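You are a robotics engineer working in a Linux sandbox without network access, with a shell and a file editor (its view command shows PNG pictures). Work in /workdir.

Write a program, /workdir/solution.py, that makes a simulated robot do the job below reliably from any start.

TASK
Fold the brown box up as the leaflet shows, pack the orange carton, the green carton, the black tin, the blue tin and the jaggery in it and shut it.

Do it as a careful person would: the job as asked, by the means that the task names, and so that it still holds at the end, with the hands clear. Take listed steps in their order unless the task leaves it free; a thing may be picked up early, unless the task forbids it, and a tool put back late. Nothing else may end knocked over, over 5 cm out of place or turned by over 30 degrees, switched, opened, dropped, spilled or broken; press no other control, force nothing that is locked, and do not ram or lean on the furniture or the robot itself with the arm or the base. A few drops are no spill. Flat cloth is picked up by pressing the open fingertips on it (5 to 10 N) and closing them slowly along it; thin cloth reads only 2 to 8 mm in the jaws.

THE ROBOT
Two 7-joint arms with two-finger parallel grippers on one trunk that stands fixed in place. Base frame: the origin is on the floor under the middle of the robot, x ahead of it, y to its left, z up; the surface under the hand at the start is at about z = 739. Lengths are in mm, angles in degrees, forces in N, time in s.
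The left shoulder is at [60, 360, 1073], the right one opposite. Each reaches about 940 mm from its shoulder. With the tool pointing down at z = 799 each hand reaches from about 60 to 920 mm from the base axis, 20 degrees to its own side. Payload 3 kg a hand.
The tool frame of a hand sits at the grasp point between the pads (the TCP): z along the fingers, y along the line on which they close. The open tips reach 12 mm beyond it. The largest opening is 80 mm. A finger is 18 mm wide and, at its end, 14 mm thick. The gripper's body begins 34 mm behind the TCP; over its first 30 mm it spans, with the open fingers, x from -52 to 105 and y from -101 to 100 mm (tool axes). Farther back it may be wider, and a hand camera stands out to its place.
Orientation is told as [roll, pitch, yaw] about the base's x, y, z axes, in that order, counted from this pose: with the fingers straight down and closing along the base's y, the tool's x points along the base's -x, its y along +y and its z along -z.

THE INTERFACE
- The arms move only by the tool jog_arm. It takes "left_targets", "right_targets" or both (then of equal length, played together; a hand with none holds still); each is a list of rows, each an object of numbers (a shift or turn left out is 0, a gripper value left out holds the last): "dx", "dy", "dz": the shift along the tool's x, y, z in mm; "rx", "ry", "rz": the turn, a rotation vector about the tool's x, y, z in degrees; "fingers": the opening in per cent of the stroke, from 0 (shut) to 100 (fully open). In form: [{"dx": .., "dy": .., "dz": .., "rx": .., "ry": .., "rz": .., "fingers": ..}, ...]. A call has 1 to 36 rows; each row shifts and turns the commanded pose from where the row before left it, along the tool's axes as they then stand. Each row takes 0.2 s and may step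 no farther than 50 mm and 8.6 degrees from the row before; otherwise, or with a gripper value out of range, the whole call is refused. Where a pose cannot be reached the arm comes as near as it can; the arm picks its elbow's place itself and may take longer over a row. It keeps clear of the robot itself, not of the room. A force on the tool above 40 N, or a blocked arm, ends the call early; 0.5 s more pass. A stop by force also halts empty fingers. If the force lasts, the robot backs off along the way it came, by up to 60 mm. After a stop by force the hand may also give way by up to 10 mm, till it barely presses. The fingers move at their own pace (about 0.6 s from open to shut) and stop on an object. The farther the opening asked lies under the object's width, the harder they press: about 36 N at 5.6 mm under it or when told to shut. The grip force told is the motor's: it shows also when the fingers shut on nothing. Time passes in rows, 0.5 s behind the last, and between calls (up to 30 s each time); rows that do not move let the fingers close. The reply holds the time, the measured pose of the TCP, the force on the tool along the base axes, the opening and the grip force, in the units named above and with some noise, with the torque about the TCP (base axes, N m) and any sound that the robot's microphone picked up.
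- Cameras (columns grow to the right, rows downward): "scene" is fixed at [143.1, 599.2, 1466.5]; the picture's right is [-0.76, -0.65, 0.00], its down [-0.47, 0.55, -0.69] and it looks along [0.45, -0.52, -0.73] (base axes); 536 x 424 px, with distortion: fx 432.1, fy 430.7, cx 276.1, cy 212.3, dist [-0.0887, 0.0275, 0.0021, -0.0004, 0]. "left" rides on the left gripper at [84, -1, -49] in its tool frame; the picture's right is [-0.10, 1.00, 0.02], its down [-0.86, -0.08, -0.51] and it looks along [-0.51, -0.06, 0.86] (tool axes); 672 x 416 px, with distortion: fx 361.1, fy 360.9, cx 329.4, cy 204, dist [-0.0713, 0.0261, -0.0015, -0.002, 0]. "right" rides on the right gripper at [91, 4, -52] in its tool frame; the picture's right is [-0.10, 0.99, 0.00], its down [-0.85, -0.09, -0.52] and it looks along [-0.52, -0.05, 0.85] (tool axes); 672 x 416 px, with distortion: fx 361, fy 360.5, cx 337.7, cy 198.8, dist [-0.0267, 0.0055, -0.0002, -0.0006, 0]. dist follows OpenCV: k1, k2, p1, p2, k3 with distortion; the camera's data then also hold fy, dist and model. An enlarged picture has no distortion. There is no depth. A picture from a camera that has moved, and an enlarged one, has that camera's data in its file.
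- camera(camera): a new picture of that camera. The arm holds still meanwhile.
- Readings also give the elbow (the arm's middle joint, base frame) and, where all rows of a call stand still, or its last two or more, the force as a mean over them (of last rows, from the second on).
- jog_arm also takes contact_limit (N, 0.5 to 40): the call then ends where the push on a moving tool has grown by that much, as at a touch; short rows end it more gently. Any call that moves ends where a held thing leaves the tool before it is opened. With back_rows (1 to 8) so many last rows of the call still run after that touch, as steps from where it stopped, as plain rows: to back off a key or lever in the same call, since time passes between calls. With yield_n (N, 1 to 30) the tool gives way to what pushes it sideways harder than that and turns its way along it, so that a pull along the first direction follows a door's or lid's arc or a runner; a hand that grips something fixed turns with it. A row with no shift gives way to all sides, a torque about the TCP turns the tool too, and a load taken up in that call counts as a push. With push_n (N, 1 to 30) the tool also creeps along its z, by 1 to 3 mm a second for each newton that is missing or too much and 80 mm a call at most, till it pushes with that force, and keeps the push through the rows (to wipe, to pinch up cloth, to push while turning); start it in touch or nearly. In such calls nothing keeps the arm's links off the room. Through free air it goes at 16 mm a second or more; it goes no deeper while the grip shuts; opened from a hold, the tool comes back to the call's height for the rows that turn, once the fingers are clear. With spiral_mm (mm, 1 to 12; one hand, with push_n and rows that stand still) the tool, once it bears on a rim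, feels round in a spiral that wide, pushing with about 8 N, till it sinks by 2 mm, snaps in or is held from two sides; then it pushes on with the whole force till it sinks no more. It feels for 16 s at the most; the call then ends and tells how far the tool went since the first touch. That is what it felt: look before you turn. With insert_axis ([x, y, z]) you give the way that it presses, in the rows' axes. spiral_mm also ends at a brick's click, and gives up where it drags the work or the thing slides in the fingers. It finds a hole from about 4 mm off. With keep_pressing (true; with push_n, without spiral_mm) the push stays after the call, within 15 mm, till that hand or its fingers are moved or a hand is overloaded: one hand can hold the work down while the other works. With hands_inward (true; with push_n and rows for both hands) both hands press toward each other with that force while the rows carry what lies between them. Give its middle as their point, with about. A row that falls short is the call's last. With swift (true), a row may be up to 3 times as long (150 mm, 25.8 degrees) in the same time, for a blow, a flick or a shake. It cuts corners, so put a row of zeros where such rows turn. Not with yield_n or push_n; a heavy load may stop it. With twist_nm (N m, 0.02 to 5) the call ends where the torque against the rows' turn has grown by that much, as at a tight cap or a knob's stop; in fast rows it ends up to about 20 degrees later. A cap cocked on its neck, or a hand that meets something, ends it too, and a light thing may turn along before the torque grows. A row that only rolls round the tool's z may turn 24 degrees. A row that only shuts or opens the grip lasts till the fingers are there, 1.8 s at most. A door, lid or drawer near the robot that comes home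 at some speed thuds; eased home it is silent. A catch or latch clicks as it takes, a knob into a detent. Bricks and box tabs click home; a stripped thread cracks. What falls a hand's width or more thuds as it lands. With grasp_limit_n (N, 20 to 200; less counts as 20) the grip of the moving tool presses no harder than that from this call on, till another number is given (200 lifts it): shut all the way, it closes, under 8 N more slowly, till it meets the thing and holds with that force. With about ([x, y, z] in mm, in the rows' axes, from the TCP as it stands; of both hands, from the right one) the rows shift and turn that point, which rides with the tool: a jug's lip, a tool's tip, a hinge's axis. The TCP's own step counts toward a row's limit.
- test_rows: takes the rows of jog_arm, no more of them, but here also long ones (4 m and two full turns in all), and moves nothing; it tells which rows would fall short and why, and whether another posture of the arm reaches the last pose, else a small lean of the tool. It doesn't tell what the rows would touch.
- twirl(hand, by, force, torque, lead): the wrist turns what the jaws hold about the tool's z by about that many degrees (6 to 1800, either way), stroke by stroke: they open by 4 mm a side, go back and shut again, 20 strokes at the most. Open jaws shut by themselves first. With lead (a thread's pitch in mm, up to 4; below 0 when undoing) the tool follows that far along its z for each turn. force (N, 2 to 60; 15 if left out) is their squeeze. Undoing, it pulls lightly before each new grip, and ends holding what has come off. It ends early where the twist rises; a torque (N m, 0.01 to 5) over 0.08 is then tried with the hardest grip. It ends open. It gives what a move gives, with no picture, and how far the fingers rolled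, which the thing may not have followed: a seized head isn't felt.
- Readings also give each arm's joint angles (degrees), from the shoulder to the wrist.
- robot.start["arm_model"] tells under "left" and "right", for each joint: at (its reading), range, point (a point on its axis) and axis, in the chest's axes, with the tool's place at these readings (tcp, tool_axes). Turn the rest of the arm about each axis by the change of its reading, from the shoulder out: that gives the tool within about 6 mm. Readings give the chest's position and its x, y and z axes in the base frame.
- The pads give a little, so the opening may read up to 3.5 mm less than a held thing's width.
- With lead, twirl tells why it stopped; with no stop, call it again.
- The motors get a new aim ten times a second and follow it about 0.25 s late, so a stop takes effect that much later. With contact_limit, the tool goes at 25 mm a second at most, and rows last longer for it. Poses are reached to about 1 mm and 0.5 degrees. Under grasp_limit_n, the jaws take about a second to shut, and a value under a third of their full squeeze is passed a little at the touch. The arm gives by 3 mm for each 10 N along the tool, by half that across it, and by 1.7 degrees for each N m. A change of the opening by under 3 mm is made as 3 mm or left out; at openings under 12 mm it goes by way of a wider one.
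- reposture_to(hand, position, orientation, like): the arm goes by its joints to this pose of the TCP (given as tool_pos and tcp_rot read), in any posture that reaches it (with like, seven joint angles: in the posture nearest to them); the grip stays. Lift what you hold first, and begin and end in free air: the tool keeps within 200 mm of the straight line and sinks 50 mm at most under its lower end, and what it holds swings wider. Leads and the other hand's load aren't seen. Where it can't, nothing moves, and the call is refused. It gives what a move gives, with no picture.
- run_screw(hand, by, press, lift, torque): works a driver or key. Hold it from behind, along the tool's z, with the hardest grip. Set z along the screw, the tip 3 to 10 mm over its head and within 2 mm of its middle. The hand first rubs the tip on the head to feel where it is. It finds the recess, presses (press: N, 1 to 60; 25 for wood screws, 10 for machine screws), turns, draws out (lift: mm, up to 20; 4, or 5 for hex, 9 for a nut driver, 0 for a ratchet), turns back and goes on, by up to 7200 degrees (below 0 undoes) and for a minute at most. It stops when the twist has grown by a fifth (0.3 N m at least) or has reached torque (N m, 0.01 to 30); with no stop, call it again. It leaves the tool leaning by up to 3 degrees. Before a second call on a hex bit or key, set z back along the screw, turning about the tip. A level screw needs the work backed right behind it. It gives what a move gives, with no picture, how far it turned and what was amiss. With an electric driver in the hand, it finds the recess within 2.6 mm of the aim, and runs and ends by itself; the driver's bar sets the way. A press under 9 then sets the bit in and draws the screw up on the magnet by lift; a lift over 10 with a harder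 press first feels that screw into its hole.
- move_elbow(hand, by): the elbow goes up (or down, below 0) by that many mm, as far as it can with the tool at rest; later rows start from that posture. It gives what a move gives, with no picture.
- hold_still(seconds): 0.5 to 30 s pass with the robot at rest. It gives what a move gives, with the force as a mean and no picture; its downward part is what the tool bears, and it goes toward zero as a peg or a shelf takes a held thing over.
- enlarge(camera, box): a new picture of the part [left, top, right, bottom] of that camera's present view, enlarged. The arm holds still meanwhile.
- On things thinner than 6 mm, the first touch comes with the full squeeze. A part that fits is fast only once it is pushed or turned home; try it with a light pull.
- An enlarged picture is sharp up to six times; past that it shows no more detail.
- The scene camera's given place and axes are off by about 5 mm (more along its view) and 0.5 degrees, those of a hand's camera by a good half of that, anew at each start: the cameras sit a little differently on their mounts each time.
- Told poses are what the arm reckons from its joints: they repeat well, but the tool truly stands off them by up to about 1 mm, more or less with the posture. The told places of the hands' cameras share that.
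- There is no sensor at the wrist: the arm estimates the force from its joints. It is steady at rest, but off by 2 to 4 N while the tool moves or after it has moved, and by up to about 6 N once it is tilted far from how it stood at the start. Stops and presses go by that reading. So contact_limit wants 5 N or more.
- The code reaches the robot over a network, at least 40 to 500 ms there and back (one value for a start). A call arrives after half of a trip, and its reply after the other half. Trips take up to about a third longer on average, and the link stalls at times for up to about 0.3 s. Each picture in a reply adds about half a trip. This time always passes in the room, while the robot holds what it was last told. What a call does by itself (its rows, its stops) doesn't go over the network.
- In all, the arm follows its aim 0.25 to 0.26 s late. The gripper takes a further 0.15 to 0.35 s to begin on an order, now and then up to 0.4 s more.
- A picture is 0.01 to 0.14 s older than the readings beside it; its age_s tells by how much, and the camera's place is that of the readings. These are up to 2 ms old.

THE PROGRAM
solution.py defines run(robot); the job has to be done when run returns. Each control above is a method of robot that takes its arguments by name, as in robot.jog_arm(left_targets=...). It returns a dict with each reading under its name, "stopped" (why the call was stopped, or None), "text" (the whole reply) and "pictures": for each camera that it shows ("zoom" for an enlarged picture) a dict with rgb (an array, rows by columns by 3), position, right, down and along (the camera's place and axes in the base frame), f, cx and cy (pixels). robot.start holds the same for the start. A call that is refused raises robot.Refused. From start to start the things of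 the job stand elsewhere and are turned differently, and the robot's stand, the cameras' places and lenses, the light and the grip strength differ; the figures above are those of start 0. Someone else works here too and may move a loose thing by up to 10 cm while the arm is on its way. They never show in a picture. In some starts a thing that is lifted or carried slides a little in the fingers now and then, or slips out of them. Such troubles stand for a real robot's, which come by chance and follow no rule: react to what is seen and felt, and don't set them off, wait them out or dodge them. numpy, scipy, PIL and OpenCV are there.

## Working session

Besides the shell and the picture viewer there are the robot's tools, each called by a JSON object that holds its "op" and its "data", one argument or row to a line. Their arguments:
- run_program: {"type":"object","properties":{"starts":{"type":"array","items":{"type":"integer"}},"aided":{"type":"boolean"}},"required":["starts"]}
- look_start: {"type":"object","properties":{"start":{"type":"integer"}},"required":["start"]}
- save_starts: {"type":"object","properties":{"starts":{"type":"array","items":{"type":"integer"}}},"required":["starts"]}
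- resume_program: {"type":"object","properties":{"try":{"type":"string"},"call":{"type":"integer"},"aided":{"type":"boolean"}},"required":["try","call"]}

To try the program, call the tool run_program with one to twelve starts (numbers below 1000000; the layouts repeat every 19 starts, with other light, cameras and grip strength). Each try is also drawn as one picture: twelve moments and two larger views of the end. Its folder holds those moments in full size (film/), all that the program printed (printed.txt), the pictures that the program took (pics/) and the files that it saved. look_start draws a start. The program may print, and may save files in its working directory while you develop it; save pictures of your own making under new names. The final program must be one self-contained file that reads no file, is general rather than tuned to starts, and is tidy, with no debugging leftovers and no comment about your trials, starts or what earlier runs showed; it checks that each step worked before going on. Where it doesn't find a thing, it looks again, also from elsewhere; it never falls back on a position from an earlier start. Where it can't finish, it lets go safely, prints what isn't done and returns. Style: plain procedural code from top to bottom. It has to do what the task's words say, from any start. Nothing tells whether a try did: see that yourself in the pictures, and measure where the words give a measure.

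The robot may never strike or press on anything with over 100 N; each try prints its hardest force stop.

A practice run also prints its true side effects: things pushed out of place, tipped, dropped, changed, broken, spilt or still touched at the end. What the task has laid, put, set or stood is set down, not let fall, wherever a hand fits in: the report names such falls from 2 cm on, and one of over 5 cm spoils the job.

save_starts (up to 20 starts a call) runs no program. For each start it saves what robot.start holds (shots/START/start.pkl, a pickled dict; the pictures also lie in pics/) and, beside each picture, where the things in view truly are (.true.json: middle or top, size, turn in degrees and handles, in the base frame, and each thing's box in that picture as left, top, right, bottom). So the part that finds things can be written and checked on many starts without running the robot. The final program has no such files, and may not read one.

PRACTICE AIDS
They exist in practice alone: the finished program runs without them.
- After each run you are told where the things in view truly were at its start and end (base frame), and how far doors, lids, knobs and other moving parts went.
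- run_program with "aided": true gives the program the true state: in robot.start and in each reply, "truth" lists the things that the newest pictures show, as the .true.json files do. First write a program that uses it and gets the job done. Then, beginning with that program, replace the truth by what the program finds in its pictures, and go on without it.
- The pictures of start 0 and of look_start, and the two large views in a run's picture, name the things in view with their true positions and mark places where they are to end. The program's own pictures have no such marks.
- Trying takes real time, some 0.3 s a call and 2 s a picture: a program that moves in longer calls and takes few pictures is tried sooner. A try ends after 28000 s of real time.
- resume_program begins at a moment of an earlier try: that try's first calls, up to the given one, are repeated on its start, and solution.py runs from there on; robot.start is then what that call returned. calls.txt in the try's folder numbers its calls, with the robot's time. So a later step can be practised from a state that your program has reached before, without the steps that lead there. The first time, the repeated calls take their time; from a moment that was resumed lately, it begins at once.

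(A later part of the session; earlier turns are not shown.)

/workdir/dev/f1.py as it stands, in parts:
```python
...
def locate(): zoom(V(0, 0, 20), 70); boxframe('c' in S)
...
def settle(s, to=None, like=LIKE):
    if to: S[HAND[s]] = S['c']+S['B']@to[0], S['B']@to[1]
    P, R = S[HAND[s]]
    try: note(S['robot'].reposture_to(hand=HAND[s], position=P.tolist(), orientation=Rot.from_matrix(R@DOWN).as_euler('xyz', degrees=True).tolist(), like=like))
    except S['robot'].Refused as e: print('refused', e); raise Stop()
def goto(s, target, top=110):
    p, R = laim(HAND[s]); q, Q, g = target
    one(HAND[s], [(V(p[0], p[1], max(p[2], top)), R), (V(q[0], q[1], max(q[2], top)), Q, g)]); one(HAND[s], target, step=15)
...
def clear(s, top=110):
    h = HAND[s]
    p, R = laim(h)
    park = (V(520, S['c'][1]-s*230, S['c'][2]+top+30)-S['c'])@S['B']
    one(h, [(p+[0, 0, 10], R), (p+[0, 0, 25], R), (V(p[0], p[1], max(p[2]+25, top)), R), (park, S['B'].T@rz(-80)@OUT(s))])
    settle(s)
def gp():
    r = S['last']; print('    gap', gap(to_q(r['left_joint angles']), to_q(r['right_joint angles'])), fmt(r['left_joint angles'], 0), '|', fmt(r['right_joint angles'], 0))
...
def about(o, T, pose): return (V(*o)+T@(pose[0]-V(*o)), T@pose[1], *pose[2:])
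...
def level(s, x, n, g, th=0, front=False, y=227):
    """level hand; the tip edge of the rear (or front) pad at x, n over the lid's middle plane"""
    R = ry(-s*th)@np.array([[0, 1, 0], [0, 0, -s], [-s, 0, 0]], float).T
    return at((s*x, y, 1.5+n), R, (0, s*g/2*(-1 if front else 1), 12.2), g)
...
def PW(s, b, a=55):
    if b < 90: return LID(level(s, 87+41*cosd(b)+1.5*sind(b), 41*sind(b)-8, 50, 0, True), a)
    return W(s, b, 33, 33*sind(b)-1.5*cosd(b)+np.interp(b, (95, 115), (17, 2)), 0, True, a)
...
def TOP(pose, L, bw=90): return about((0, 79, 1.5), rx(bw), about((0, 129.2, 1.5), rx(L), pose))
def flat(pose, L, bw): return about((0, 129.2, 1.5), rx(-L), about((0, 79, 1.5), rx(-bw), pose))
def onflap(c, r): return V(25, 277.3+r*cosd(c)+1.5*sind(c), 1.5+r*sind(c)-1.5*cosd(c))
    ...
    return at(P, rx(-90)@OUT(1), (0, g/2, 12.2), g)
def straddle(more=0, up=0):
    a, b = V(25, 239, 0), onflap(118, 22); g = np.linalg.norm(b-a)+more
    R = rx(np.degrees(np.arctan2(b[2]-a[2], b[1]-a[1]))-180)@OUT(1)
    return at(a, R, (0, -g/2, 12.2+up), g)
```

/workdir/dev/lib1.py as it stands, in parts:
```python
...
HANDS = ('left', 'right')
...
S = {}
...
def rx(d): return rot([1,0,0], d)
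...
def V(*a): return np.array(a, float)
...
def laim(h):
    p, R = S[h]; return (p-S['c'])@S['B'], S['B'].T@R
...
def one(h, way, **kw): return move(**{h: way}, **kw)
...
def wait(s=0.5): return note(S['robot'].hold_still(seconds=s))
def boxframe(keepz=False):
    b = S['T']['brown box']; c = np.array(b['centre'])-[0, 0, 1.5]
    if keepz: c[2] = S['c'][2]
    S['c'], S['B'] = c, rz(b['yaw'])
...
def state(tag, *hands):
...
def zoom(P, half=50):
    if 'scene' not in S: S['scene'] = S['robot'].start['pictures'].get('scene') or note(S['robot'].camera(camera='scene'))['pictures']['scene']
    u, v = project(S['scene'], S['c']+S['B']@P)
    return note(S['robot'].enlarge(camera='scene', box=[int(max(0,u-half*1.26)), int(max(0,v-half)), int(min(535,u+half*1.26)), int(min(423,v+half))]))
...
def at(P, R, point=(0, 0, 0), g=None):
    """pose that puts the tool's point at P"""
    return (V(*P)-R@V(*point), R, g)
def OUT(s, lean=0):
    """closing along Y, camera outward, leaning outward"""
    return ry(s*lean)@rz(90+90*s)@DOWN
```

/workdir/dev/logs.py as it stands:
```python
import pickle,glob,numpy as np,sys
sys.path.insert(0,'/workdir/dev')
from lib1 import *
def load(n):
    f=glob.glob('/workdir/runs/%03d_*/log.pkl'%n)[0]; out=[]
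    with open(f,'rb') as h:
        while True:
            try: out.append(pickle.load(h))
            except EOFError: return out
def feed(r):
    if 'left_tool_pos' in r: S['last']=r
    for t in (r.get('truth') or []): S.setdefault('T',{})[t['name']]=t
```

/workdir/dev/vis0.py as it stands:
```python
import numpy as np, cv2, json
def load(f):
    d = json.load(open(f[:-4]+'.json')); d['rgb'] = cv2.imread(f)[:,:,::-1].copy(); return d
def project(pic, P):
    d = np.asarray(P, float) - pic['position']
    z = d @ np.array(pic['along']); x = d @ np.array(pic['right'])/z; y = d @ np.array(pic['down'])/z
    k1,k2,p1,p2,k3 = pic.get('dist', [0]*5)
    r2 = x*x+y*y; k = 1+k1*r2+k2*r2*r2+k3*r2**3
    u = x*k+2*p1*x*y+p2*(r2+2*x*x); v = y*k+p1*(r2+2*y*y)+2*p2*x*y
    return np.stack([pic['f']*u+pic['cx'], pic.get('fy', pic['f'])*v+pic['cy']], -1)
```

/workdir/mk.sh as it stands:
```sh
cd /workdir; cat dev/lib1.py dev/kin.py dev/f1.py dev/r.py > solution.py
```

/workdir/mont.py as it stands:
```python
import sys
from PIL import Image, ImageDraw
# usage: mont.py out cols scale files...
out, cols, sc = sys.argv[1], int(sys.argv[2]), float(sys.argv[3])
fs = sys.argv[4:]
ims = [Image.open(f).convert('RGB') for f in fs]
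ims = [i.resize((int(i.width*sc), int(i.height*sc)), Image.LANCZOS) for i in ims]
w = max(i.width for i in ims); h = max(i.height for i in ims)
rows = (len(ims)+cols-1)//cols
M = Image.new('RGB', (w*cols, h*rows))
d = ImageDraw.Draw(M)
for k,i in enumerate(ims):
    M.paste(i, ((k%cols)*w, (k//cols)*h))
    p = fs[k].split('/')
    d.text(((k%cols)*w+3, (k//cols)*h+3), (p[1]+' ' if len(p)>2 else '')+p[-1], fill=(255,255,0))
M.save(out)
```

```bash
cd /workdir && python -c "
import sys; sys.path.insert(0,'dev')
from logs import *
L=load(53)
for r in L: feed(r)
for n in ('brown box lid','brown box lid flap','brown box inner wall'): print(S['T'][n])
"; ls pics | head -50; grep -l leaf runs/*/printed.txt; ls runs/001*/pics runs/002*/pics
```

```text
{'name': 'brown box lid', 'centre': [550.0, 90.0, 840.0], 'moves': 'turns', 'axis': [0.07, -1.0, 0.0], 'pivot': [604.0, 94.0, 789.0], 'now': 58.5, 'shut_open': [90.0, 0.0]}
{'name': 'brown box lid flap', 'centre': [483.0, 86.0, 875.0], 'handles': [[474.0, 85.0, 864.0]], 'moves': 'turns', 'axis': [0.07, -1.0, 0.0], 'pivot': [496.0, 87.0, 890.0], 'now': 92.6, 'shut_open': [90.0, 0.0]}
{'name': 'brown box inner wall', 'centre': [443.0, 83.0, 766.0], 'handles': [[443.0, 83.0, 749.0]], 'moves': 'turns', 'axis': [-0.07, 1.0, 0.0], 'pivot': [442.0, 83.0, 790.0], 'now': 89.8, 'shut_open': [90.0, 0.0]}
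m.png
top16.png
tops.png
runs/003_start16/printed.txt
runs/002_start0/pics:
000_left.json
000_left.png
000_right.json
000_right.png
000_scene.json
000_scene.png
001_zoom.json
001_zoom.png
002_zoom.json
002_zoom.png
003_zoom.json
003_zoom.png
004_zoom.json
004_zoom.png
005_zoom.json
005_zoom.png
006_zoom.json
006_zoom.pngls: cannot access 'runs/001*/pics': No such file or directory
```

```bash
cd /workdir && cat runs/003_start16/printed.txt | head -5; ls runs/003_start16/pics/*.png; python mont.py pics/m.png 3 0.8 runs/002_start0/pics/00[1-6]_zoom.png
```

```text
<class 'list'>
clock: 3.0
left_tool_pos: [581.6, 67.4, 985.1]
left_tcp_rot: [-0.1, 30.0, -86.2]
left_ft_force: [-0.7, -2.0, -0.4]
runs/003_start16/pics/000_left.png
runs/003_start16/pics/000_right.png
runs/003_start16/pics/000_scene.png
runs/003_start16/pics/002_left.png
runs/003_start16/pics/004_left.png
runs/003_start16/pics/007_left.png
runs/003_start16/pics/008_scene.png
```

View /workdir/pics/m.png

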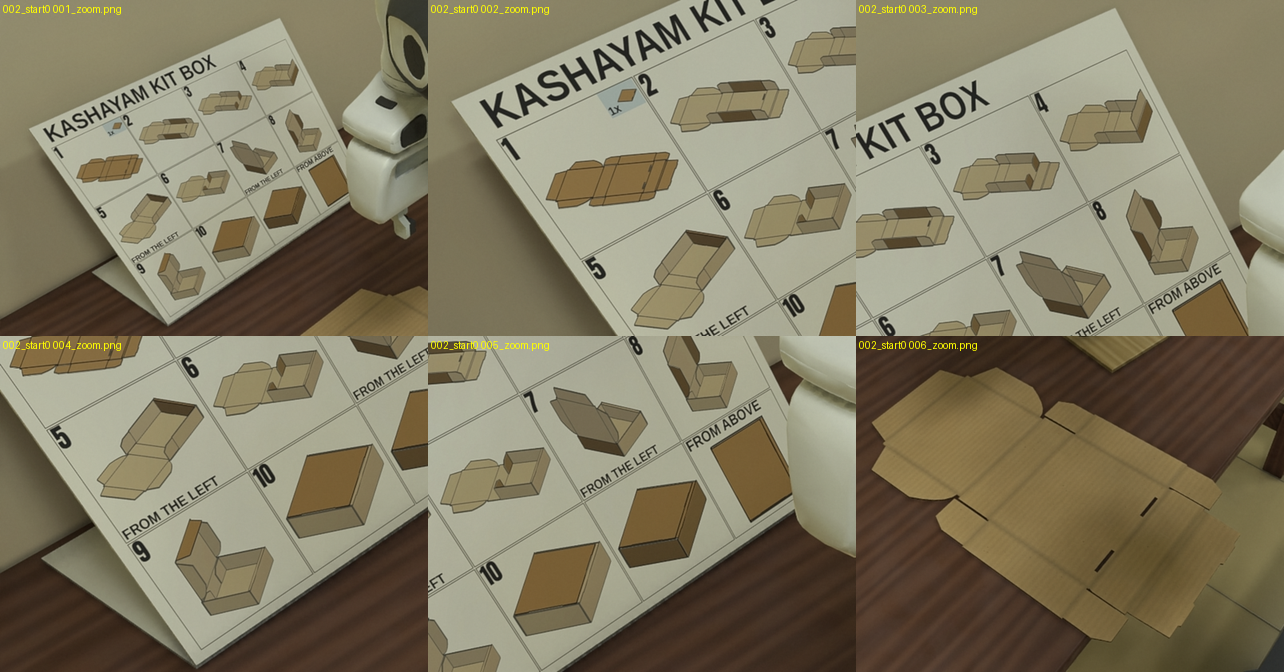

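```bash
cd /workdir && cat > dev/r.py <<'E'
def job():
    boxframe(); S['c'][2] = 738.5
    p, R = laim('right')
    for dz in (2, 4, 6, 8, 9.5):
        one('right', (p-[0, 0, dz], R), step=2); zoom(V(0, 0, 50), 60); state('z%d' % dz, 'right')
    wait(8)
    one('right', (p+[0, 0, 120], R), step=6); zoom(V(0, 0, 50), 60); state('up', 'right')
E
sh mk.sh
```

```text
(no output)
```

{"op": "resume_program", "data": {
  "try": "053_start16",
  "call": 248,
  "aided": true
}}

```text
start 16: the program ran to its end; ended at 555 s after 14 calls; force stops 0; side effects: none; picture: runs/054_start16/film.png
truly, at the start (base frame, mm): brown box middle [518.0, 111.0, 740.0], turned -86.0 degrees; orange carton middle [744.0, -231.0, 756.0], turned 180.0 degrees; brown box inside top [520.0, 111.0, 742.0], turned -86.0 degrees; green carton middle [721.0, -153.0, 756.0], turned 133.0 degrees; black tin middle [598.0, -153.0, 756.0], turned 74.0 degrees; blue tin middle [646.0, -273.0, 756.0], turned 70.0 degrees; jaggery middle [525.0, -240.0, 757.0], turned -138.0 degrees; yellow towel middle [407.0, -579.0, 759.0], its own corners [[430.0, -688.0, 739.0], [479.0, -633.0, 753.0], [352.0, -453.0, 739.0], [437.0, -653.0, 782.0]], 18% lying open; remedy board middle [633.0, -220.0, 742.0], turned -79.0 degrees; brown box front wall middle [414.0, 103.0, 740.0], turned to -0.0 degrees (shut 90.0, open 0.0); brown box back wall middle [622.0, 118.0, 740.0], turned to -0.0 degrees (shut 90.0, open 0.0); brown box right side middle [527.0, -5.0, 740.0], turned to 0.0 degrees (shut 90.0, open 0.0); brown box left side middle [510.0, 227.0, 740.0], turned to 0.0 degrees (shut 90.0, open 0.0); brown box wall top middle [386.0, 101.0, 740.0], turned to -0.0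 degrees (shut 90.0, open 0.0); brown box right front ear middle [422.0, -13.0, 740.0], turned to -0.0 degrees (shut 90.0, open 0.0); brown box left front ear middle [405.0, 220.0, 740.0], turned to -0.0 degrees (shut 90.0, open 0.0)
truly, at the end (base frame, mm): brown box middle [515.0, 88.0, 740.0], turned -86.0 degrees; orange carton middle [744.0, -231.0, 756.0], turned 180.0 degrees; brown box inside top [517.0, 89.0, 742.0], turned -86.0 degrees; green carton middle [721.0, -153.0, 756.0], turned 133.0 degrees; black tin middle [598.0, -153.0, 756.0], turned 74.0 degrees; blue tin middle [646.0, -273.0, 756.0], turned 70.0 degrees; jaggery middle [525.0, -240.0, 757.0], turned -138.0 degrees; brown box lid flap middle [559.0, 92.0, 912.0], turned to 92.4 degrees (shut 90.0, open 0.0); brown box wall top middle [439.0, 83.0, 790.0], turned to 89.4 degrees (shut 90.0, open 0.0); brown box lid middle [602.0, 95.0, 849.0], turned to 57.2 degrees (shut 90.0, open 0.0); brown box right lid wing middle [589.0, 8.0, 846.0], turned to 92.4 degrees (shut 90.0, open 0.0); brown box inner wall middle [443.0, 83.0, 766.0], turned to 89.8 degrees (shut 90.0, open 0.0); brown box front wall middle [436.0, 83.0, 765.0], turned to 89.4 degrees (shut 90.0, open 0.0); brown box right front ear middle [444.0, 21.0, 765.0], turned to 89.6 degrees (shut 90.0, open 0.0); brown box left lid wing middle [577.0, 176.0, 847.0], turned to 103.2 degrees (shut 90.0, open 0.0); brown box left front ear middle [435.0, 145.0, 765.0], turned to 89.6 degrees (shut 90.0, open 0.0)
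truly, parts that move: brown box front wall turns from 90 (shut) to 0 (open) degrees: -0 at the start, -0 to 89.5 on the way, 89.4 at the end; brown box back wall turns from 90 (shut) to 0 (open) degrees: -0 at the start, -0 to -0 on the way, -0 at the end; brown box right side turns from 90 (shut) to 0 (open) degrees: 0 at the start, 0 to 90.5 on the way, 90.5 at the end; brown box left side turns from 90 (shut) to 0 (open) degrees: 0 at the start, 0 to 90.3 on the way, 90.3 at the end; brown box wall top turns from 90 (shut) to 0 (open) degrees: -0 at the start, -0 to 89.4 on the way, 89.4 at the end; brown box right front ear turns from 90 (shut) to 0 (open) degrees: -0 at the start, -0 to 89.6 on the way, 89.6 at the end; brown box left front ear turns from 90 (shut) to 0 (open) degrees: -0 at the start, -0 to 89.6 on the way, 89.6 at the end; brown box lid flap turns from 90 (shut) to 0 (open) degrees: 101.8 at the start, 89.6 to 101.8 on the way, 92.4 at the end
3 z2: r(17.1,-51.6,63.4)F(4,-2,12)g36.5 box(0,0,1)y-85t0 WT=89 IW=90 FL=92 FW=89 LID=93 RFE=90 LFE=90 RW=92 RS=90 LW=103 LS=90
5 z4: r(16.9,-50.5,62.9)F(4,-1,15)g36.5 FL=90 LID=95
7 z6: r(16.8,-50.2,62.7)F(5,-2,18)g36.1
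9 z8: r(16.8,-50.2,62.5)F(5,-2,22)g36.1
11 z9: r(16.8,-50.2,62.4)F(6,-4,27)g36.1 FW=90
14 up: r(16.0,-52.7,179.5)F(1,-1,0)g36.5 box(1,-5,1)y-86t0 FL=92 FW=89 LID=57
```

```bash
cd /workdir && python - <<'E'
s=open('dev/f1.py').read()
s=s[:s.index('def straddle')]+'''def straddle(c, end=108, up=0):
    a, b = V(25, 239, 0), onflap(end, 24)
    R = rx(np.degrees(np.arctan2(b[2]-a[2], b[1]-a[1]))-180)@OUT(1); P = onflap(c, 24); g = (P-a)@R[:, 1]
    return at(P, R, (0, g/2, 12.2+up), g)
'''
open('dev/f1.py','w').write(s)
E
cat > dev/r.py <<'E'
def job():
    boxframe(); S['c'][2] = 738.5
    p, R = laim('right'); one('right', [(p+[0, 10, 25], R), (p+[0, 20, 50], R), (p+[60, 20, 70], R)], step=15); state('off')
    hold = flat(laim('left'), 7, 78)
    one('left', [TOP(hold, L) for L in range(5, 46, 5)], step=15); locate(); state('L45', 'left')
    R = TOP(straddle(108), 45)[1]
    A = lambda L, up=0: at(TOP((V(25, 255, 0), R), L)[0]+[0, 0, up], rx(-20)@OUT(1), (0, -40, 12.2), 80)
    goto(1, A(45, 10), 220); one('right', A(45)); zoom(V(0, 40, 100), 80); state('on', *HANDS); gp()
    one('left', [TOP(PW(-1, b, 0), 45) for b in range(165, 74, -10)]+[TOP(level(-1, 150, 24, 55, 0, True), 45), TOP(level(-1, 250, 24, 45), 45)], step=20); zoom(V(0, 40, 100), 80); state('off', 'right')
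    one('right', [A(L) for L in range(45, 61, 5)]+[at(TOP((V(25, 255, 0), R), 60)[0], rx(-5)@OUT(1), (0, -40, 12.2), 80)], turn=4); state('L60', 'right')
    one('left', (V(-250, 60, 200), laim('left')[1]))
    B = lambda y, z, x=-15: at((x, y, z), rx(-15)@OUT(-1, 10), (0, -14, 12.2), 0)
    settle(-1, B(150, 170, -200)); locate(); state('loc')
    goto(-1, B(105, 43), 170); one('left', B(80.5, 43), step=8); zoom(V(0, 0, 50), 60); state('back', *HANDS); gp()
    for c in (70, 90, 108): one('right', TOP(straddle(c, c), 60), step=5, turn=4); state('c%d' % c, *HANDS)
    for L0, L1 in ((60, 70), (70, 74), (74, 77)): one('right', [TOP(straddle(108), L) for L in np.linspace(L0, L1, 4)]); zoom(V(0, 0, 50), 60); state('L%d' % L1, *HANDS)
    gp()
    g = straddle(108)[2]
    E = lambda L, roll: at(TOP((V(25, 239, 0), R), L)[0], rx(roll)@OUT(1), (0, -g/2, 12.2), g)
    one('right', [E(79, 15), E(81, 5), E(83, -5)], turn=3); state('rolled', *HANDS); gp()
    for L in (88, 92, 94): one('right', E(L, -5), step=3); zoom(V(0, 0, 50), 60); state('L%d' % L, *HANDS)
    wait(8); clear(-1); state('left off'); clear(1); locate(); state('free'); wait(20); locate(); state('later')
E
sh mk.sh
```

```text
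(no output)
```

{"op": "resume_program", "data": {
  "try": "051_start16",
  "call": 212,
  "aided": true
}}

```text
start 16: the program ran to its end; ended at 569 s after 43 calls; force stops 0; side effects: none; picture: runs/055_start16/film.png
truly, at the start (base frame, mm): brown box middle [518.0, 111.0, 740.0], turned -86.0 degrees; orange carton middle [744.0, -231.0, 756.0], turned 180.0 degrees; brown box inside top [520.0, 111.0, 742.0], turned -86.0 degrees; green carton middle [721.0, -153.0, 756.0], turned 133.0 degrees; black tin middle [598.0, -153.0, 756.0], turned 74.0 degrees; blue tin middle [646.0, -273.0, 756.0], turned 70.0 degrees; jaggery middle [525.0, -240.0, 757.0], turned -138.0 degrees; yellow towel middle [407.0, -579.0, 759.0], its own corners [[430.0, -688.0, 739.0], [479.0, -633.0, 753.0], [352.0, -453.0, 739.0], [437.0, -653.0, 782.0]], 18% lying open; remedy board middle [633.0, -220.0, 742.0], turned -79.0 degrees; brown box front wall middle [414.0, 103.0, 740.0], turned to -0.0 degrees (shut 90.0, open 0.0); brown box back wall middle [622.0, 118.0, 740.0], turned to -0.0 degrees (shut 90.0, open 0.0); brown box right side middle [527.0, -5.0, 740.0], turned to 0.0 degrees (shut 90.0, open 0.0); brown box left side middle [510.0, 227.0, 740.0], turned to 0.0 degrees (shut 90.0, open 0.0); brown box wall top middle [386.0, 101.0, 740.0], turned to -0.0 degrees (shut 90.0, open 0.0); brown box right front ear middle [422.0, -13.0, 740.0], turned to -0.0 degrees (shut 90.0, open 0.0); brown box left front ear middle [405.0, 220.0, 740.0], turned to -0.0 degrees (shut 90.0, open 0.0)
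truly, at the end (base frame, mm): brown box middle [496.0, 65.0, 740.0], turned -85.0 degrees; orange carton middle [744.0, -231.0, 756.0], turned 180.0 degrees; brown box inside top [498.0, 65.0, 742.0], turned -85.0 degrees; green carton middle [721.0, -153.0, 756.0], turned 133.0 degrees; black tin middle [598.0, -153.0, 756.0], turned 74.0 degrees; blue tin middle [646.0, -273.0, 756.0], turned 70.0 degrees; jaggery middle [525.0, -240.0, 757.0], turned -138.0 degrees; brown box right lid wing middle [577.0, -14.0, 848.0], turned to 92.7 degrees (shut 90.0, open 0.0); brown box left lid wing middle [561.0, 154.0, 849.0], turned to 102.7 degrees (shut 90.0, open 0.0); brown box right side middle [505.0, -26.0, 765.0], turned to 90.5 degrees (shut 90.0, open 0.0); remedy board middle [633.0, -220.0, 742.0], turned -79.0 degrees; brown box left side middle [487.0, 156.0, 765.0], turned to 90.3 degrees (shut 90.0, open 0.0); brown box right back ear middle [578.0, 9.0, 765.0], turned to 89.4 degrees (shut 90.0, open 0.0); brown box left back ear middle [566.0, 135.0, 765.0], turned to 89.1 degrees (shut 90.0, open 0.0); brown box lid flap middle [563.0, 71.0, 941.0], turned to 5.0 degrees (shut 90.0, open 0.0); brown box lid middle [588.0, 74.0, 850.0], turned to 54.6 degrees (shut 90.0, open 0.0)
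truly, parts that move: brown box front wall turns from 90 (shut) to 0 (open) degrees: -0 at the start, -0 to 90.5 on the way, 89.4 at the end; brown box back wall turns from 90 (shut) to 0 (open) degrees: -0 at the start, -0 to 90.7 on the way, 87.4 at the end; brown box right side turns from 90 (shut) to 0 (open) degrees: 0 at the start, 0 to 90.5 on the way, 90.5 at the end; brown box left side turns from 90 (shut) to 0 (open) degrees: 0 at the start, 0 to 90.3 on the way, 90.3 at the end; brown box wall top turns from 90 (shut) to 0 (open) degrees: -0 at the start, -0 to 91.7 on the way, 91.7 at the end; brown box right front ear turns from 90 (shut) to 0 (open) degrees: -0 at the start, -0 to -0 on the way, -0 at the end; brown box left front ear turns from 90 (shut) to 0 (open) degrees: -0 at the start, -0 to 89.6 on the way, 89.6 at the end; brown box left lid wing turns from 90 (shut) to 0 (open) degrees: 172 at the start, 102.7 to 172 on the way, 102.7 at the end
1 off: box(6,2,4)y-82t1 LW=172 FL=49 LID=7 LBE=95 RW=92 BW=77 LS=90 RBE=95 WT=89
4 L45: l(-86.3,10.3,121.1)F(-1,-0,2)g4.2 box(0,0,6)y-82t2 LID=43 BW=91 IW=90 FW=89 LFE=90
8 on: l(-86.2,9.9,120.2)F(-2,-0,-3)g4.2 r(25.1,-43.2,164.9)F(3,2,7)g79.8 box(-5,-2,4)y-83t1 LID=44
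    gap (80, 8, 8) 22,35,-24,133,100,100,-29 | 12,34,34,102,-7,67,-50
10 off: r(25.0,-43.7,163.0)F(2,-0,2)g80.2 box(12,-21,2)y-90t0 LW=103 LID=38 RS=90
11 L60: r(25.6,-70.5,128.1)F(0,0,2)g80.2 box(13,-24,2)y-90t0 FL=56 LID=56
14 loc: box(0,0,2)y-90t0 FL=55 LID=55
18 back: l(-17.0,97.0,50.0)F(-0,-1,1)g0.0 r(19.5,-43.5,128.1)F(2,-0,2)g80.2 box(-1,1,2)y-87t0 FL=49
    gap (1, 8, 8) -34,71,66,103,-55,62,-36 | 15,27,32,118,-15,44,-42
19 c70: l(-17.1,97.3,49.9)F(-0,2,-0)g0.0 r(25.0,-43.4,118.1)F(-0,-1,3)g53.2 box(4,2,2)y-87t0 FL=59 LID=62
20 c90: l(-17.5,97.5,50.2)F(-0,3,-1)g0.0 r(25.3,-42.6,115.2)F(1,-4,3)g47.5 box(4,3,2)y-87t0 FL=72 LID=64 BW=90
21 c108: l(-17.7,98.2,49.9)F(-1,4,-0)g0.0 r(25.0,-40.9,114.8)F(1,-5,3)g41.0 box(4,3,2)y-86t0 FL=89 LID=65 BW=89
23 L70: l(-17.6,98.0,49.9)F(-0,4,-0)g0.0 r(25.0,-50.1,93.2)F(1,-2,0)g41.0 box(4,2,2)y-87t0 FL=90 LID=74
25 L74: l(-17.7,98.1,50.0)F(-1,5,-0)g0.0 r(24.1,-52.5,89.6)F(4,-3,13)g41.8 FL=88 LID=75
27 L77: l(-17.7,97.9,50.0)F(-1,5,-0)g0.0 r(24.3,-53.7,87.9)F(5,-3,24)g42.9 FL=90 LID=74 WT=91 IW=88 FW=90
    gap (28, 8, 8) -34,71,66,103,-55,62,-36 | 42,24,3,128,-64,20,14
   (left tool)
29 rolled: l(-16.8,96.5,50.9)F(0,1,-1)g0.0 r(25.2,-48.2,80.2)F(-0,-1,1)g39.5 box(6,-1,2)y-86t0 FL=50 LID=84 LBE=90 RW=93 BW=90 RBE=90 FW=89
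    gap (7, 8, 8) -34,71,66,103,-55,62,-36 | 15,32,30,120,-19,37,-32
31 L88: l(-16.9,96.5,50.9)F(0,1,-0)g0.0 r(24.6,-48.5,72.8)F(1,-1,7)g39.5 box(5,-0,2)y-86t0 FL=26 LID=88 BW=89
33 L92: l(-16.9,97.0,50.9)F(-0,3,-1)g0.0 r(24.7,-47.2,68.8)F(4,-1,15)g39.5 FL=-1 LID=92 BW=88
35 L94: l(-16.9,96.9,50.9)F(-0,4,-1)g0.0 r(24.5,-47.1,67.7)F(6,-3,22)g39.1 FL=-13 BW=87
38 left off: box(4,-1,2)y-86t0 FL=-14 WT=92
41 free: box(0,0,1)y-85t0 FL=5 LID=55 LBE=89 RBE=89
43 later:
```

```bash
cd /workdir && sed -n '230,238p' runs/055_start16/calls.txt && cat > dev/r.py <<'E'
def job():
    boxframe(); S['c'][2] = 738.5
    R = TOP(straddle(108), 45)[1]
    p, Q = laim('left'); one('left', about(p+Q@V(0, -14, 12.2), rx(-15), (p-[0, 1.5, 0], Q)), turn=4); state('lean', *HANDS)
    one('right', [TOP(straddle(108), 62), TOP(straddle(114, 114), 62)], step=4); locate(); state('c', *HANDS)
    for L0, L1 in ((62, 70), (70, 74), (74, 77)): one('right', [TOP(straddle(114, 114), L) for L in np.linspace(L0, L1, 4)]); zoom(V(0, 0, 50), 60); state('L%d' % L1, *HANDS)
    gp()
    g = straddle(114, 114)[2]
    E = lambda L, roll: at(TOP((V(25, 239, 0), R), L)[0], rx(roll)@OUT(1), (0, -g/2, 12.2), g)
    one('right', [E(79, 15), E(81, 5), E(83, -5)], turn=3); state('rolled', *HANDS); gp()
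    for L in (88, 92, 94): one('right', E(L, -5), step=3); zoom(V(0, 0, 50), 60); state('L%d' % L, *HANDS)
    wait(8); clear(-1); state('left off'); clear(1); locate(); state('free'); wait(20); locate(); state('later')
E
sh mk.sh
```

```text
230 513.4 s enlarge
231 514.6 s jog_arm
232 515.6 s jog_arm
233 517.1 s jog_arm
234 518.4 s jog_arm
235 518.5 s enlarge
236 520.1 s jog_arm
237 520.4 s enlarge
238 522.4 s jog_arm
```

{"op": "resume_program", "data": {
  "try": "055_start16",
  "call": 235,
  "aided": true
}}

```text
start 16: the program ran to its end; ended at 572 s after 25 calls; force stops 0; side effects: none; picture: runs/056_start16/film.png
truly, at the start (base frame, mm): brown box middle [518.0, 111.0, 740.0], turned -86.0 degrees; orange carton middle [744.0, -231.0, 756.0], turned 180.0 degrees; brown box inside top [520.0, 111.0, 742.0], turned -86.0 degrees; green carton middle [721.0, -153.0, 756.0], turned 133.0 degrees; black tin middle [598.0, -153.0, 756.0], turned 74.0 degrees; blue tin middle [646.0, -273.0, 756.0], turned 70.0 degrees; jaggery middle [525.0, -240.0, 757.0], turned -138.0 degrees; yellow towel middle [407.0, -579.0, 759.0], its own corners [[430.0, -688.0, 739.0], [479.0, -633.0, 753.0], [352.0, -453.0, 739.0], [437.0, -653.0, 782.0]], 18% lying open; remedy board middle [633.0, -220.0, 742.0], turned -79.0 degrees; brown box front wall middle [414.0, 103.0, 740.0], turned to -0.0 degrees (shut 90.0, open 0.0); brown box back wall middle [622.0, 118.0, 740.0], turned to -0.0 degrees (shut 90.0, open 0.0); brown box right side middle [527.0, -5.0, 740.0], turned to 0.0 degrees (shut 90.0, open 0.0); brown box left side middle [510.0, 227.0, 740.0], turned to 0.0 degrees (shut 90.0, open 0.0); brown box wall top middle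 [386.0, 101.0, 740.0], turned to -0.0 degrees (shut 90.0, open 0.0); brown box right front ear middle [422.0, -13.0, 740.0], turned to -0.0 degrees (shut 90.0, open 0.0); brown box left front ear middle [405.0, 220.0, 740.0], turned to -0.0 degrees (shut 90.0, open 0.0)
truly, at the end (base frame, mm): brown box middle [498.0, 61.0, 740.0], turned -79.0 degrees; orange carton middle [744.0, -231.0, 756.0], turned 180.0 degrees; brown box inside top [500.0, 61.0, 742.0], turned -79.0 degrees; green carton middle [721.0, -153.0, 756.0], turned 133.0 degrees; black tin middle [598.0, -153.0, 756.0], turned 74.0 degrees; blue tin middle [646.0, -273.0, 756.0], turned 70.0 degrees; jaggery middle [525.0, -240.0, 757.0], turned -138.0 degrees; brown box right side middle [515.0, -29.0, 765.0], turned to 90.5 degrees (shut 90.0, open 0.0); brown box right lid wing middle [519.0, -23.0, 767.0], turned to 92.4 degrees (shut 90.0, open 0.0); remedy board middle [633.0, -220.0, 742.0], turned -79.0 degrees; brown box left side middle [482.0, 151.0, 765.0], turned to 90.3 degrees (shut 90.0, open 0.0); brown box left lid wing middle [488.0, 143.0, 768.0], turned to 102.6 degrees (shut 90.0, open 0.0); brown box left back ear middle [561.0, 137.0, 765.0], turned to 89.5 degrees (shut 90.0, open 0.0); brown box right back ear middle [585.0, 13.0, 765.0], turned to 89.5 degrees (shut 90.0, open 0.0); brown box left front ear middle [412.0, 108.0, 765.0], turned to 89.6 degrees (shut 90.0, open 0.0); brown box lid middle [505.0, 62.0, 787.0], turned to 94.9 degrees (shut 90.0, open 0.0)
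truly, parts that move: brown box front wall turns from 90 (shut) to 0 (open) degrees: -0 at the start, -0 to 89.5 on the way, 89.4 at the end; brown box back wall turns from 90 (shut) to 0 (open) degrees: -0 at the start, -0 to 90.7 on the way, 87.7 at the end; brown box right side turns from 90 (shut) to 0 (open) degrees: 0 at the start, 0 to 90.5 on the way, 90.5 at the end; brown box left side turns from 90 (shut) to 0 (open) degrees: 0 at the start, 0 to 90.3 on the way, 90.3 at the end; brown box wall top turns from 90 (shut) to 0 (open) degrees: -0 at the start, -0 to 89.4 on the way, 89.4 at the end; brown box right front ear turns from 90 (shut) to 0 (open) degrees: -0 at the start, -0 to -0 on the way, -0 at the end; brown box left front ear turns from 90 (shut) to 0 (open) degrees: -0 at the start, -0 to 89.6 on the way, 89.6 at the end; brown box left lid wing turns from 90 (shut) to 0 (open) degrees: 172 at the start, 102.6 to 172 on the way, 102.6 at the end
1 lean: l(-17.5,97.8,46.4)F(1,5,-2)g0.0 r(18.5,-53.3,92.9)F(1,-3,1)g41.0 box(-1,-1,1)y-86t0 FL=92 BW=88 WT=89 LBE=95 LID=75 IW=90 FW=89 RBE=95 RW=92
4 c: l(-14.8,101.3,45.9)F(2,5,-3)g0.0 r(18.6,-38.1,112.6)F(1,-5,2)g38.8 box(0,0,2)y-83t0 FL=107 BW=84 LBE=90 LID=70 RBE=91 LW=103 RS=90
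6 L70: l(-14.6,100.8,46.1)F(-0,4,-2)g0.0 r(25.8,-46.1,95.8)F(2,-3,2)g38.4 box(5,0,2)y-80t0 FL=103 BW=86 LID=76
8 L74: l(-14.6,100.9,46.2)F(-0,4,-2)g0.0 r(25.5,-48.7,86.8)F(2,-5,2)g38.8 box(4,1,2)y-80t0 FL=102 LID=80
10 L77: l(-14.6,100.9,46.3)F(-1,4,-2)g0.0 r(25.6,-50.8,79.6)F(1,-4,1)g38.8 box(5,1,2)y-80t0 BW=87 LID=82
    gap (45, 8, 8) -29,76,66,90,-44,77,-42 | 42,25,-0,129,-72,15,14
11 rolled: l(-14.0,99.3,46.0)F(-0,-0,-2)g0.0 r(25.8,-46.4,80.0)F(1,-1,0)g38.0 box(6,-1,2)y-79t0 FL=91 LBE=89 LID=86 RBE=90
    gap (15, 8, 8) -29,76,66,91,-44,77,-42 | 14,31,30,121,-20,38,-40
13 L88: l(-14.1,99.5,46.0)F(-0,-0,-2)g0.0 r(25.5,-48.0,70.3)F(1,-2,1)g38.0 box(5,-2,2)y-79t0 FL=88 LBE=90 LID=91
15 L92: l(-14.1,99.5,46.0)F(-0,-0,-2)g0.0 r(25.2,-47.4,63.4)F(1,-1,3)g38.0 box(5,-1,2)y-80t0 FL=85 BW=88 LID=95
17 L94: l(-14.0,99.3,46.1)F(-0,0,-2)g0.0 r(25.1,-47.2,62.7)F(3,-4,10)g37.6 FW=90
20 left off: box(5,-1,2)y-79t0 FW=89 LS=90
23 free: box(0,0,2)y-79t0 LFE=90
25 later:
```

```bash
cd /workdir && python mont.py pics/m.png 3 0.7 $(ls runs/056_start16/pics/*zoom*.png | tail -9 | sed -n '1p;3p;5p;6p;8p;9p')
```

```text
(no output)
```

View /workdir/pics/m.png

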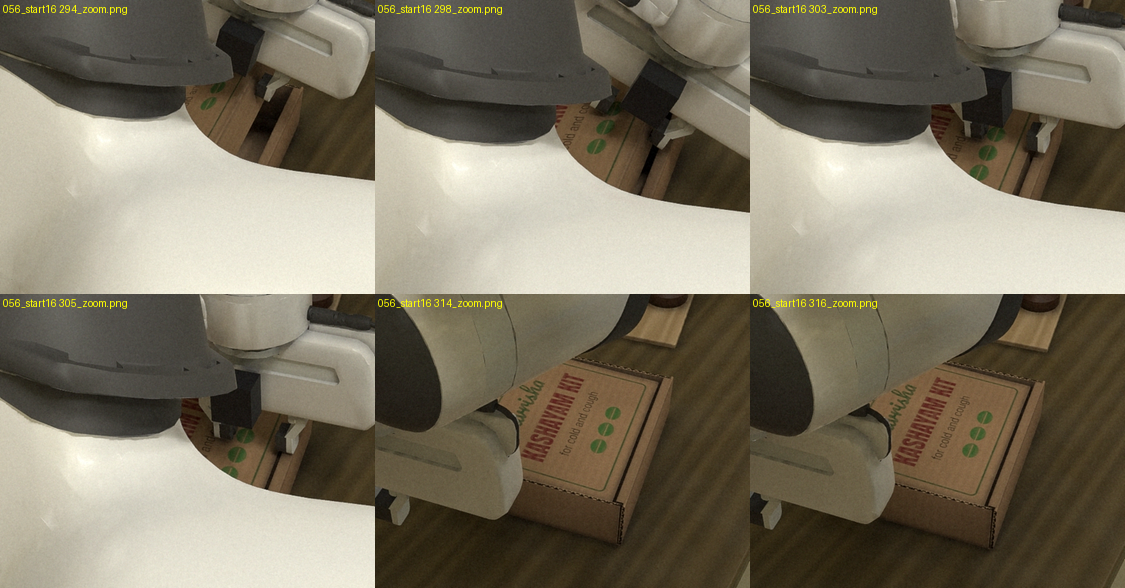

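```bash
cd /workdir && cat dev/top.py && python - <<'E'
import json,glob
for s in range(19):
    T={}
    for f in glob.glob('shots/%d/pics/*.true.json'%s):
        d=json.load(open(f))
        for t in (d if isinstance(d,list) else d['things']): T[t['name']]=t
    b=T['brown box']; o=T.get('remedy board',{})
    print(s,b['centre'],b['yaw'],'| board',o.get('centre'),o.get('yaw'),o.get('size'),'|',[(n,[int(v) for v in t['centre'][:2]]) for n,t in T.items() if not n.startswith(('brown','goal')) and n not in('remedy board','orange carton','green carton','black tin','blue tin','jaggery')])
E
```

```text
import sys, json, numpy as np, cv2
sys.path.insert(0,'dev')
from vis0 import *
def top(s, res=2.5):
    pic = load('shots/%d/pics/000_scene.png'%s)
    T = json.load(open('shots/%d/pics/000_scene.true.json'%s))
    T = T if isinstance(T, list) else T.get('things', T)
    b = [t for t in T if t['name']=='brown box'][0]
    z = b['centre'][2]-1.5
    xs = np.arange(1100, 0, -res); ys = np.arange(700, -500, -res)
    P = np.stack(np.broadcast_arrays(xs[:,None], ys[None,:], z), -1)
    uv = project(pic, P).astype(np.float32)
    im = cv2.remap(pic['rgb'], uv[...,0], uv[...,1], cv2.INTER_LINEAR)
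    im = np.ascontiguousarray(im[...,::-1])
    for x in range(200, 1100, 200): cv2.line(im, (0,int((1100-x)/res)), (8,int((1100-x)/res)), (0,255,255)); cv2.putText(im, str(x), (10,int((1100-x)/res)+4), 0, 0.35, (0,255,255))
    for y in range(-400, 700, 200): cv2.line(im, (int((700-y)/res),im.shape[0]-8), (int((700-y)/res),im.shape[0]), (0,255,255)); cv2.putText(im, str(y), (int((700-y)/res)-10,im.shape[0]-10), 0, 0.35, (0,255,255))
    cv2.putText(im, str(s), (5,20), 0, 0.7, (255,255,255), 2)
    return im
if __name__ == '__main__':
    ims = [top(s, 3.5) for s in range(19)] ; ims.append(ims[0]*0)
    cv2.imwrite('pics/tops.png', np.vstack([np.hstack(ims[i:i+5]) for i in range(0,20,5)]))
    cv2.imwrite('pics/top16.png', top(16, 2))
0 [442.0, 171.0, 740.0] -88.0 | board None None None | []
1 [561.0, 181.0, 751.0] -73.0 | board [653.0, -140.0, 753.0] 97.0 [197.0, 281.0, 8.0] | []
2 [522.0, 116.0, 735.0] 7.0 | board [503.0, -267.0, 738.0] -96.0 [188.0, 284.0, 8.0] | []
3 [477.0, 68.0, 736.0] -133.0 | board [524.0, -361.0, 738.0] 114.0 [190.0, 278.0, 7.0] | []
4 [598.0, 171.0, 751.0] 26.0 | board [543.0, -174.0, 754.0] -145.0 [217.0, 262.0, 9.0] | []
5 [405.0, 227.0, 744.0] -55.0 | board [552.0, -88.0, 747.0] 2.0 [211.0, 271.0, 8.0] | []
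6 [588.0, 180.0, 733.0] -26.0 | board None None None | []
7 [591.0, 204.0, 743.0] -131.0 | board None None None | []
8 [629.0, 204.0, 747.0] -61.0 | board [608.0, -132.0, 750.0] 95.0 [190.0, 282.0, 8.0] | []
9 [524.0, 251.0, 750.0] 5.0 | board [619.0, -98.0, 753.0] -130.0 [185.0, 284.0, 8.0] | [('remedy leaflet', [868, 293])]
10 [497.0, 96.0, 742.0] -54.0 | board [598.0, -275.0, 744.0] -16.0 [212.0, 272.0, 8.0] | []
11 [446.0, 121.0, 742.0] -82.0 | board [500.0, -202.0, 744.0] -146.0 [192.0, 273.0, 8.0] | [('yellow towel', [419, -559])]
12 [377.0, 214.0, 741.0] -84.0 | board [652.0, -69.0, 743.0] 84.0 [197.0, 293.0, 7.0] | [('remedy leaflet', [912, 310])]
13 [606.0, 252.0, 733.0] 56.0 | board None None None | []
14 [425.0, 259.0, 732.0] -63.0 | board [655.0, -102.0, 735.0] -119.0 [207.0, 269.0, 8.0] | []
15 [457.0, 62.0, 732.0] -106.0 | board None None None | []
16 [518.0, 111.0, 740.0] -86.0 | board [633.0, -220.0, 742.0] -79.0 [192.0, 284.0, 7.0] | [('yellow towel', [407, -579])]
17 [589.0, 204.0, 746.0] -102.0 | board [567.0, -115.0, 748.0] -173.0 [208.0, 287.0, 8.0] | []
18 [446.0, 258.0, 744.0] -40.0 | board [623.0, -109.0, 746.0] 0.0 [208.0, 282.0, 8.0] | []
```

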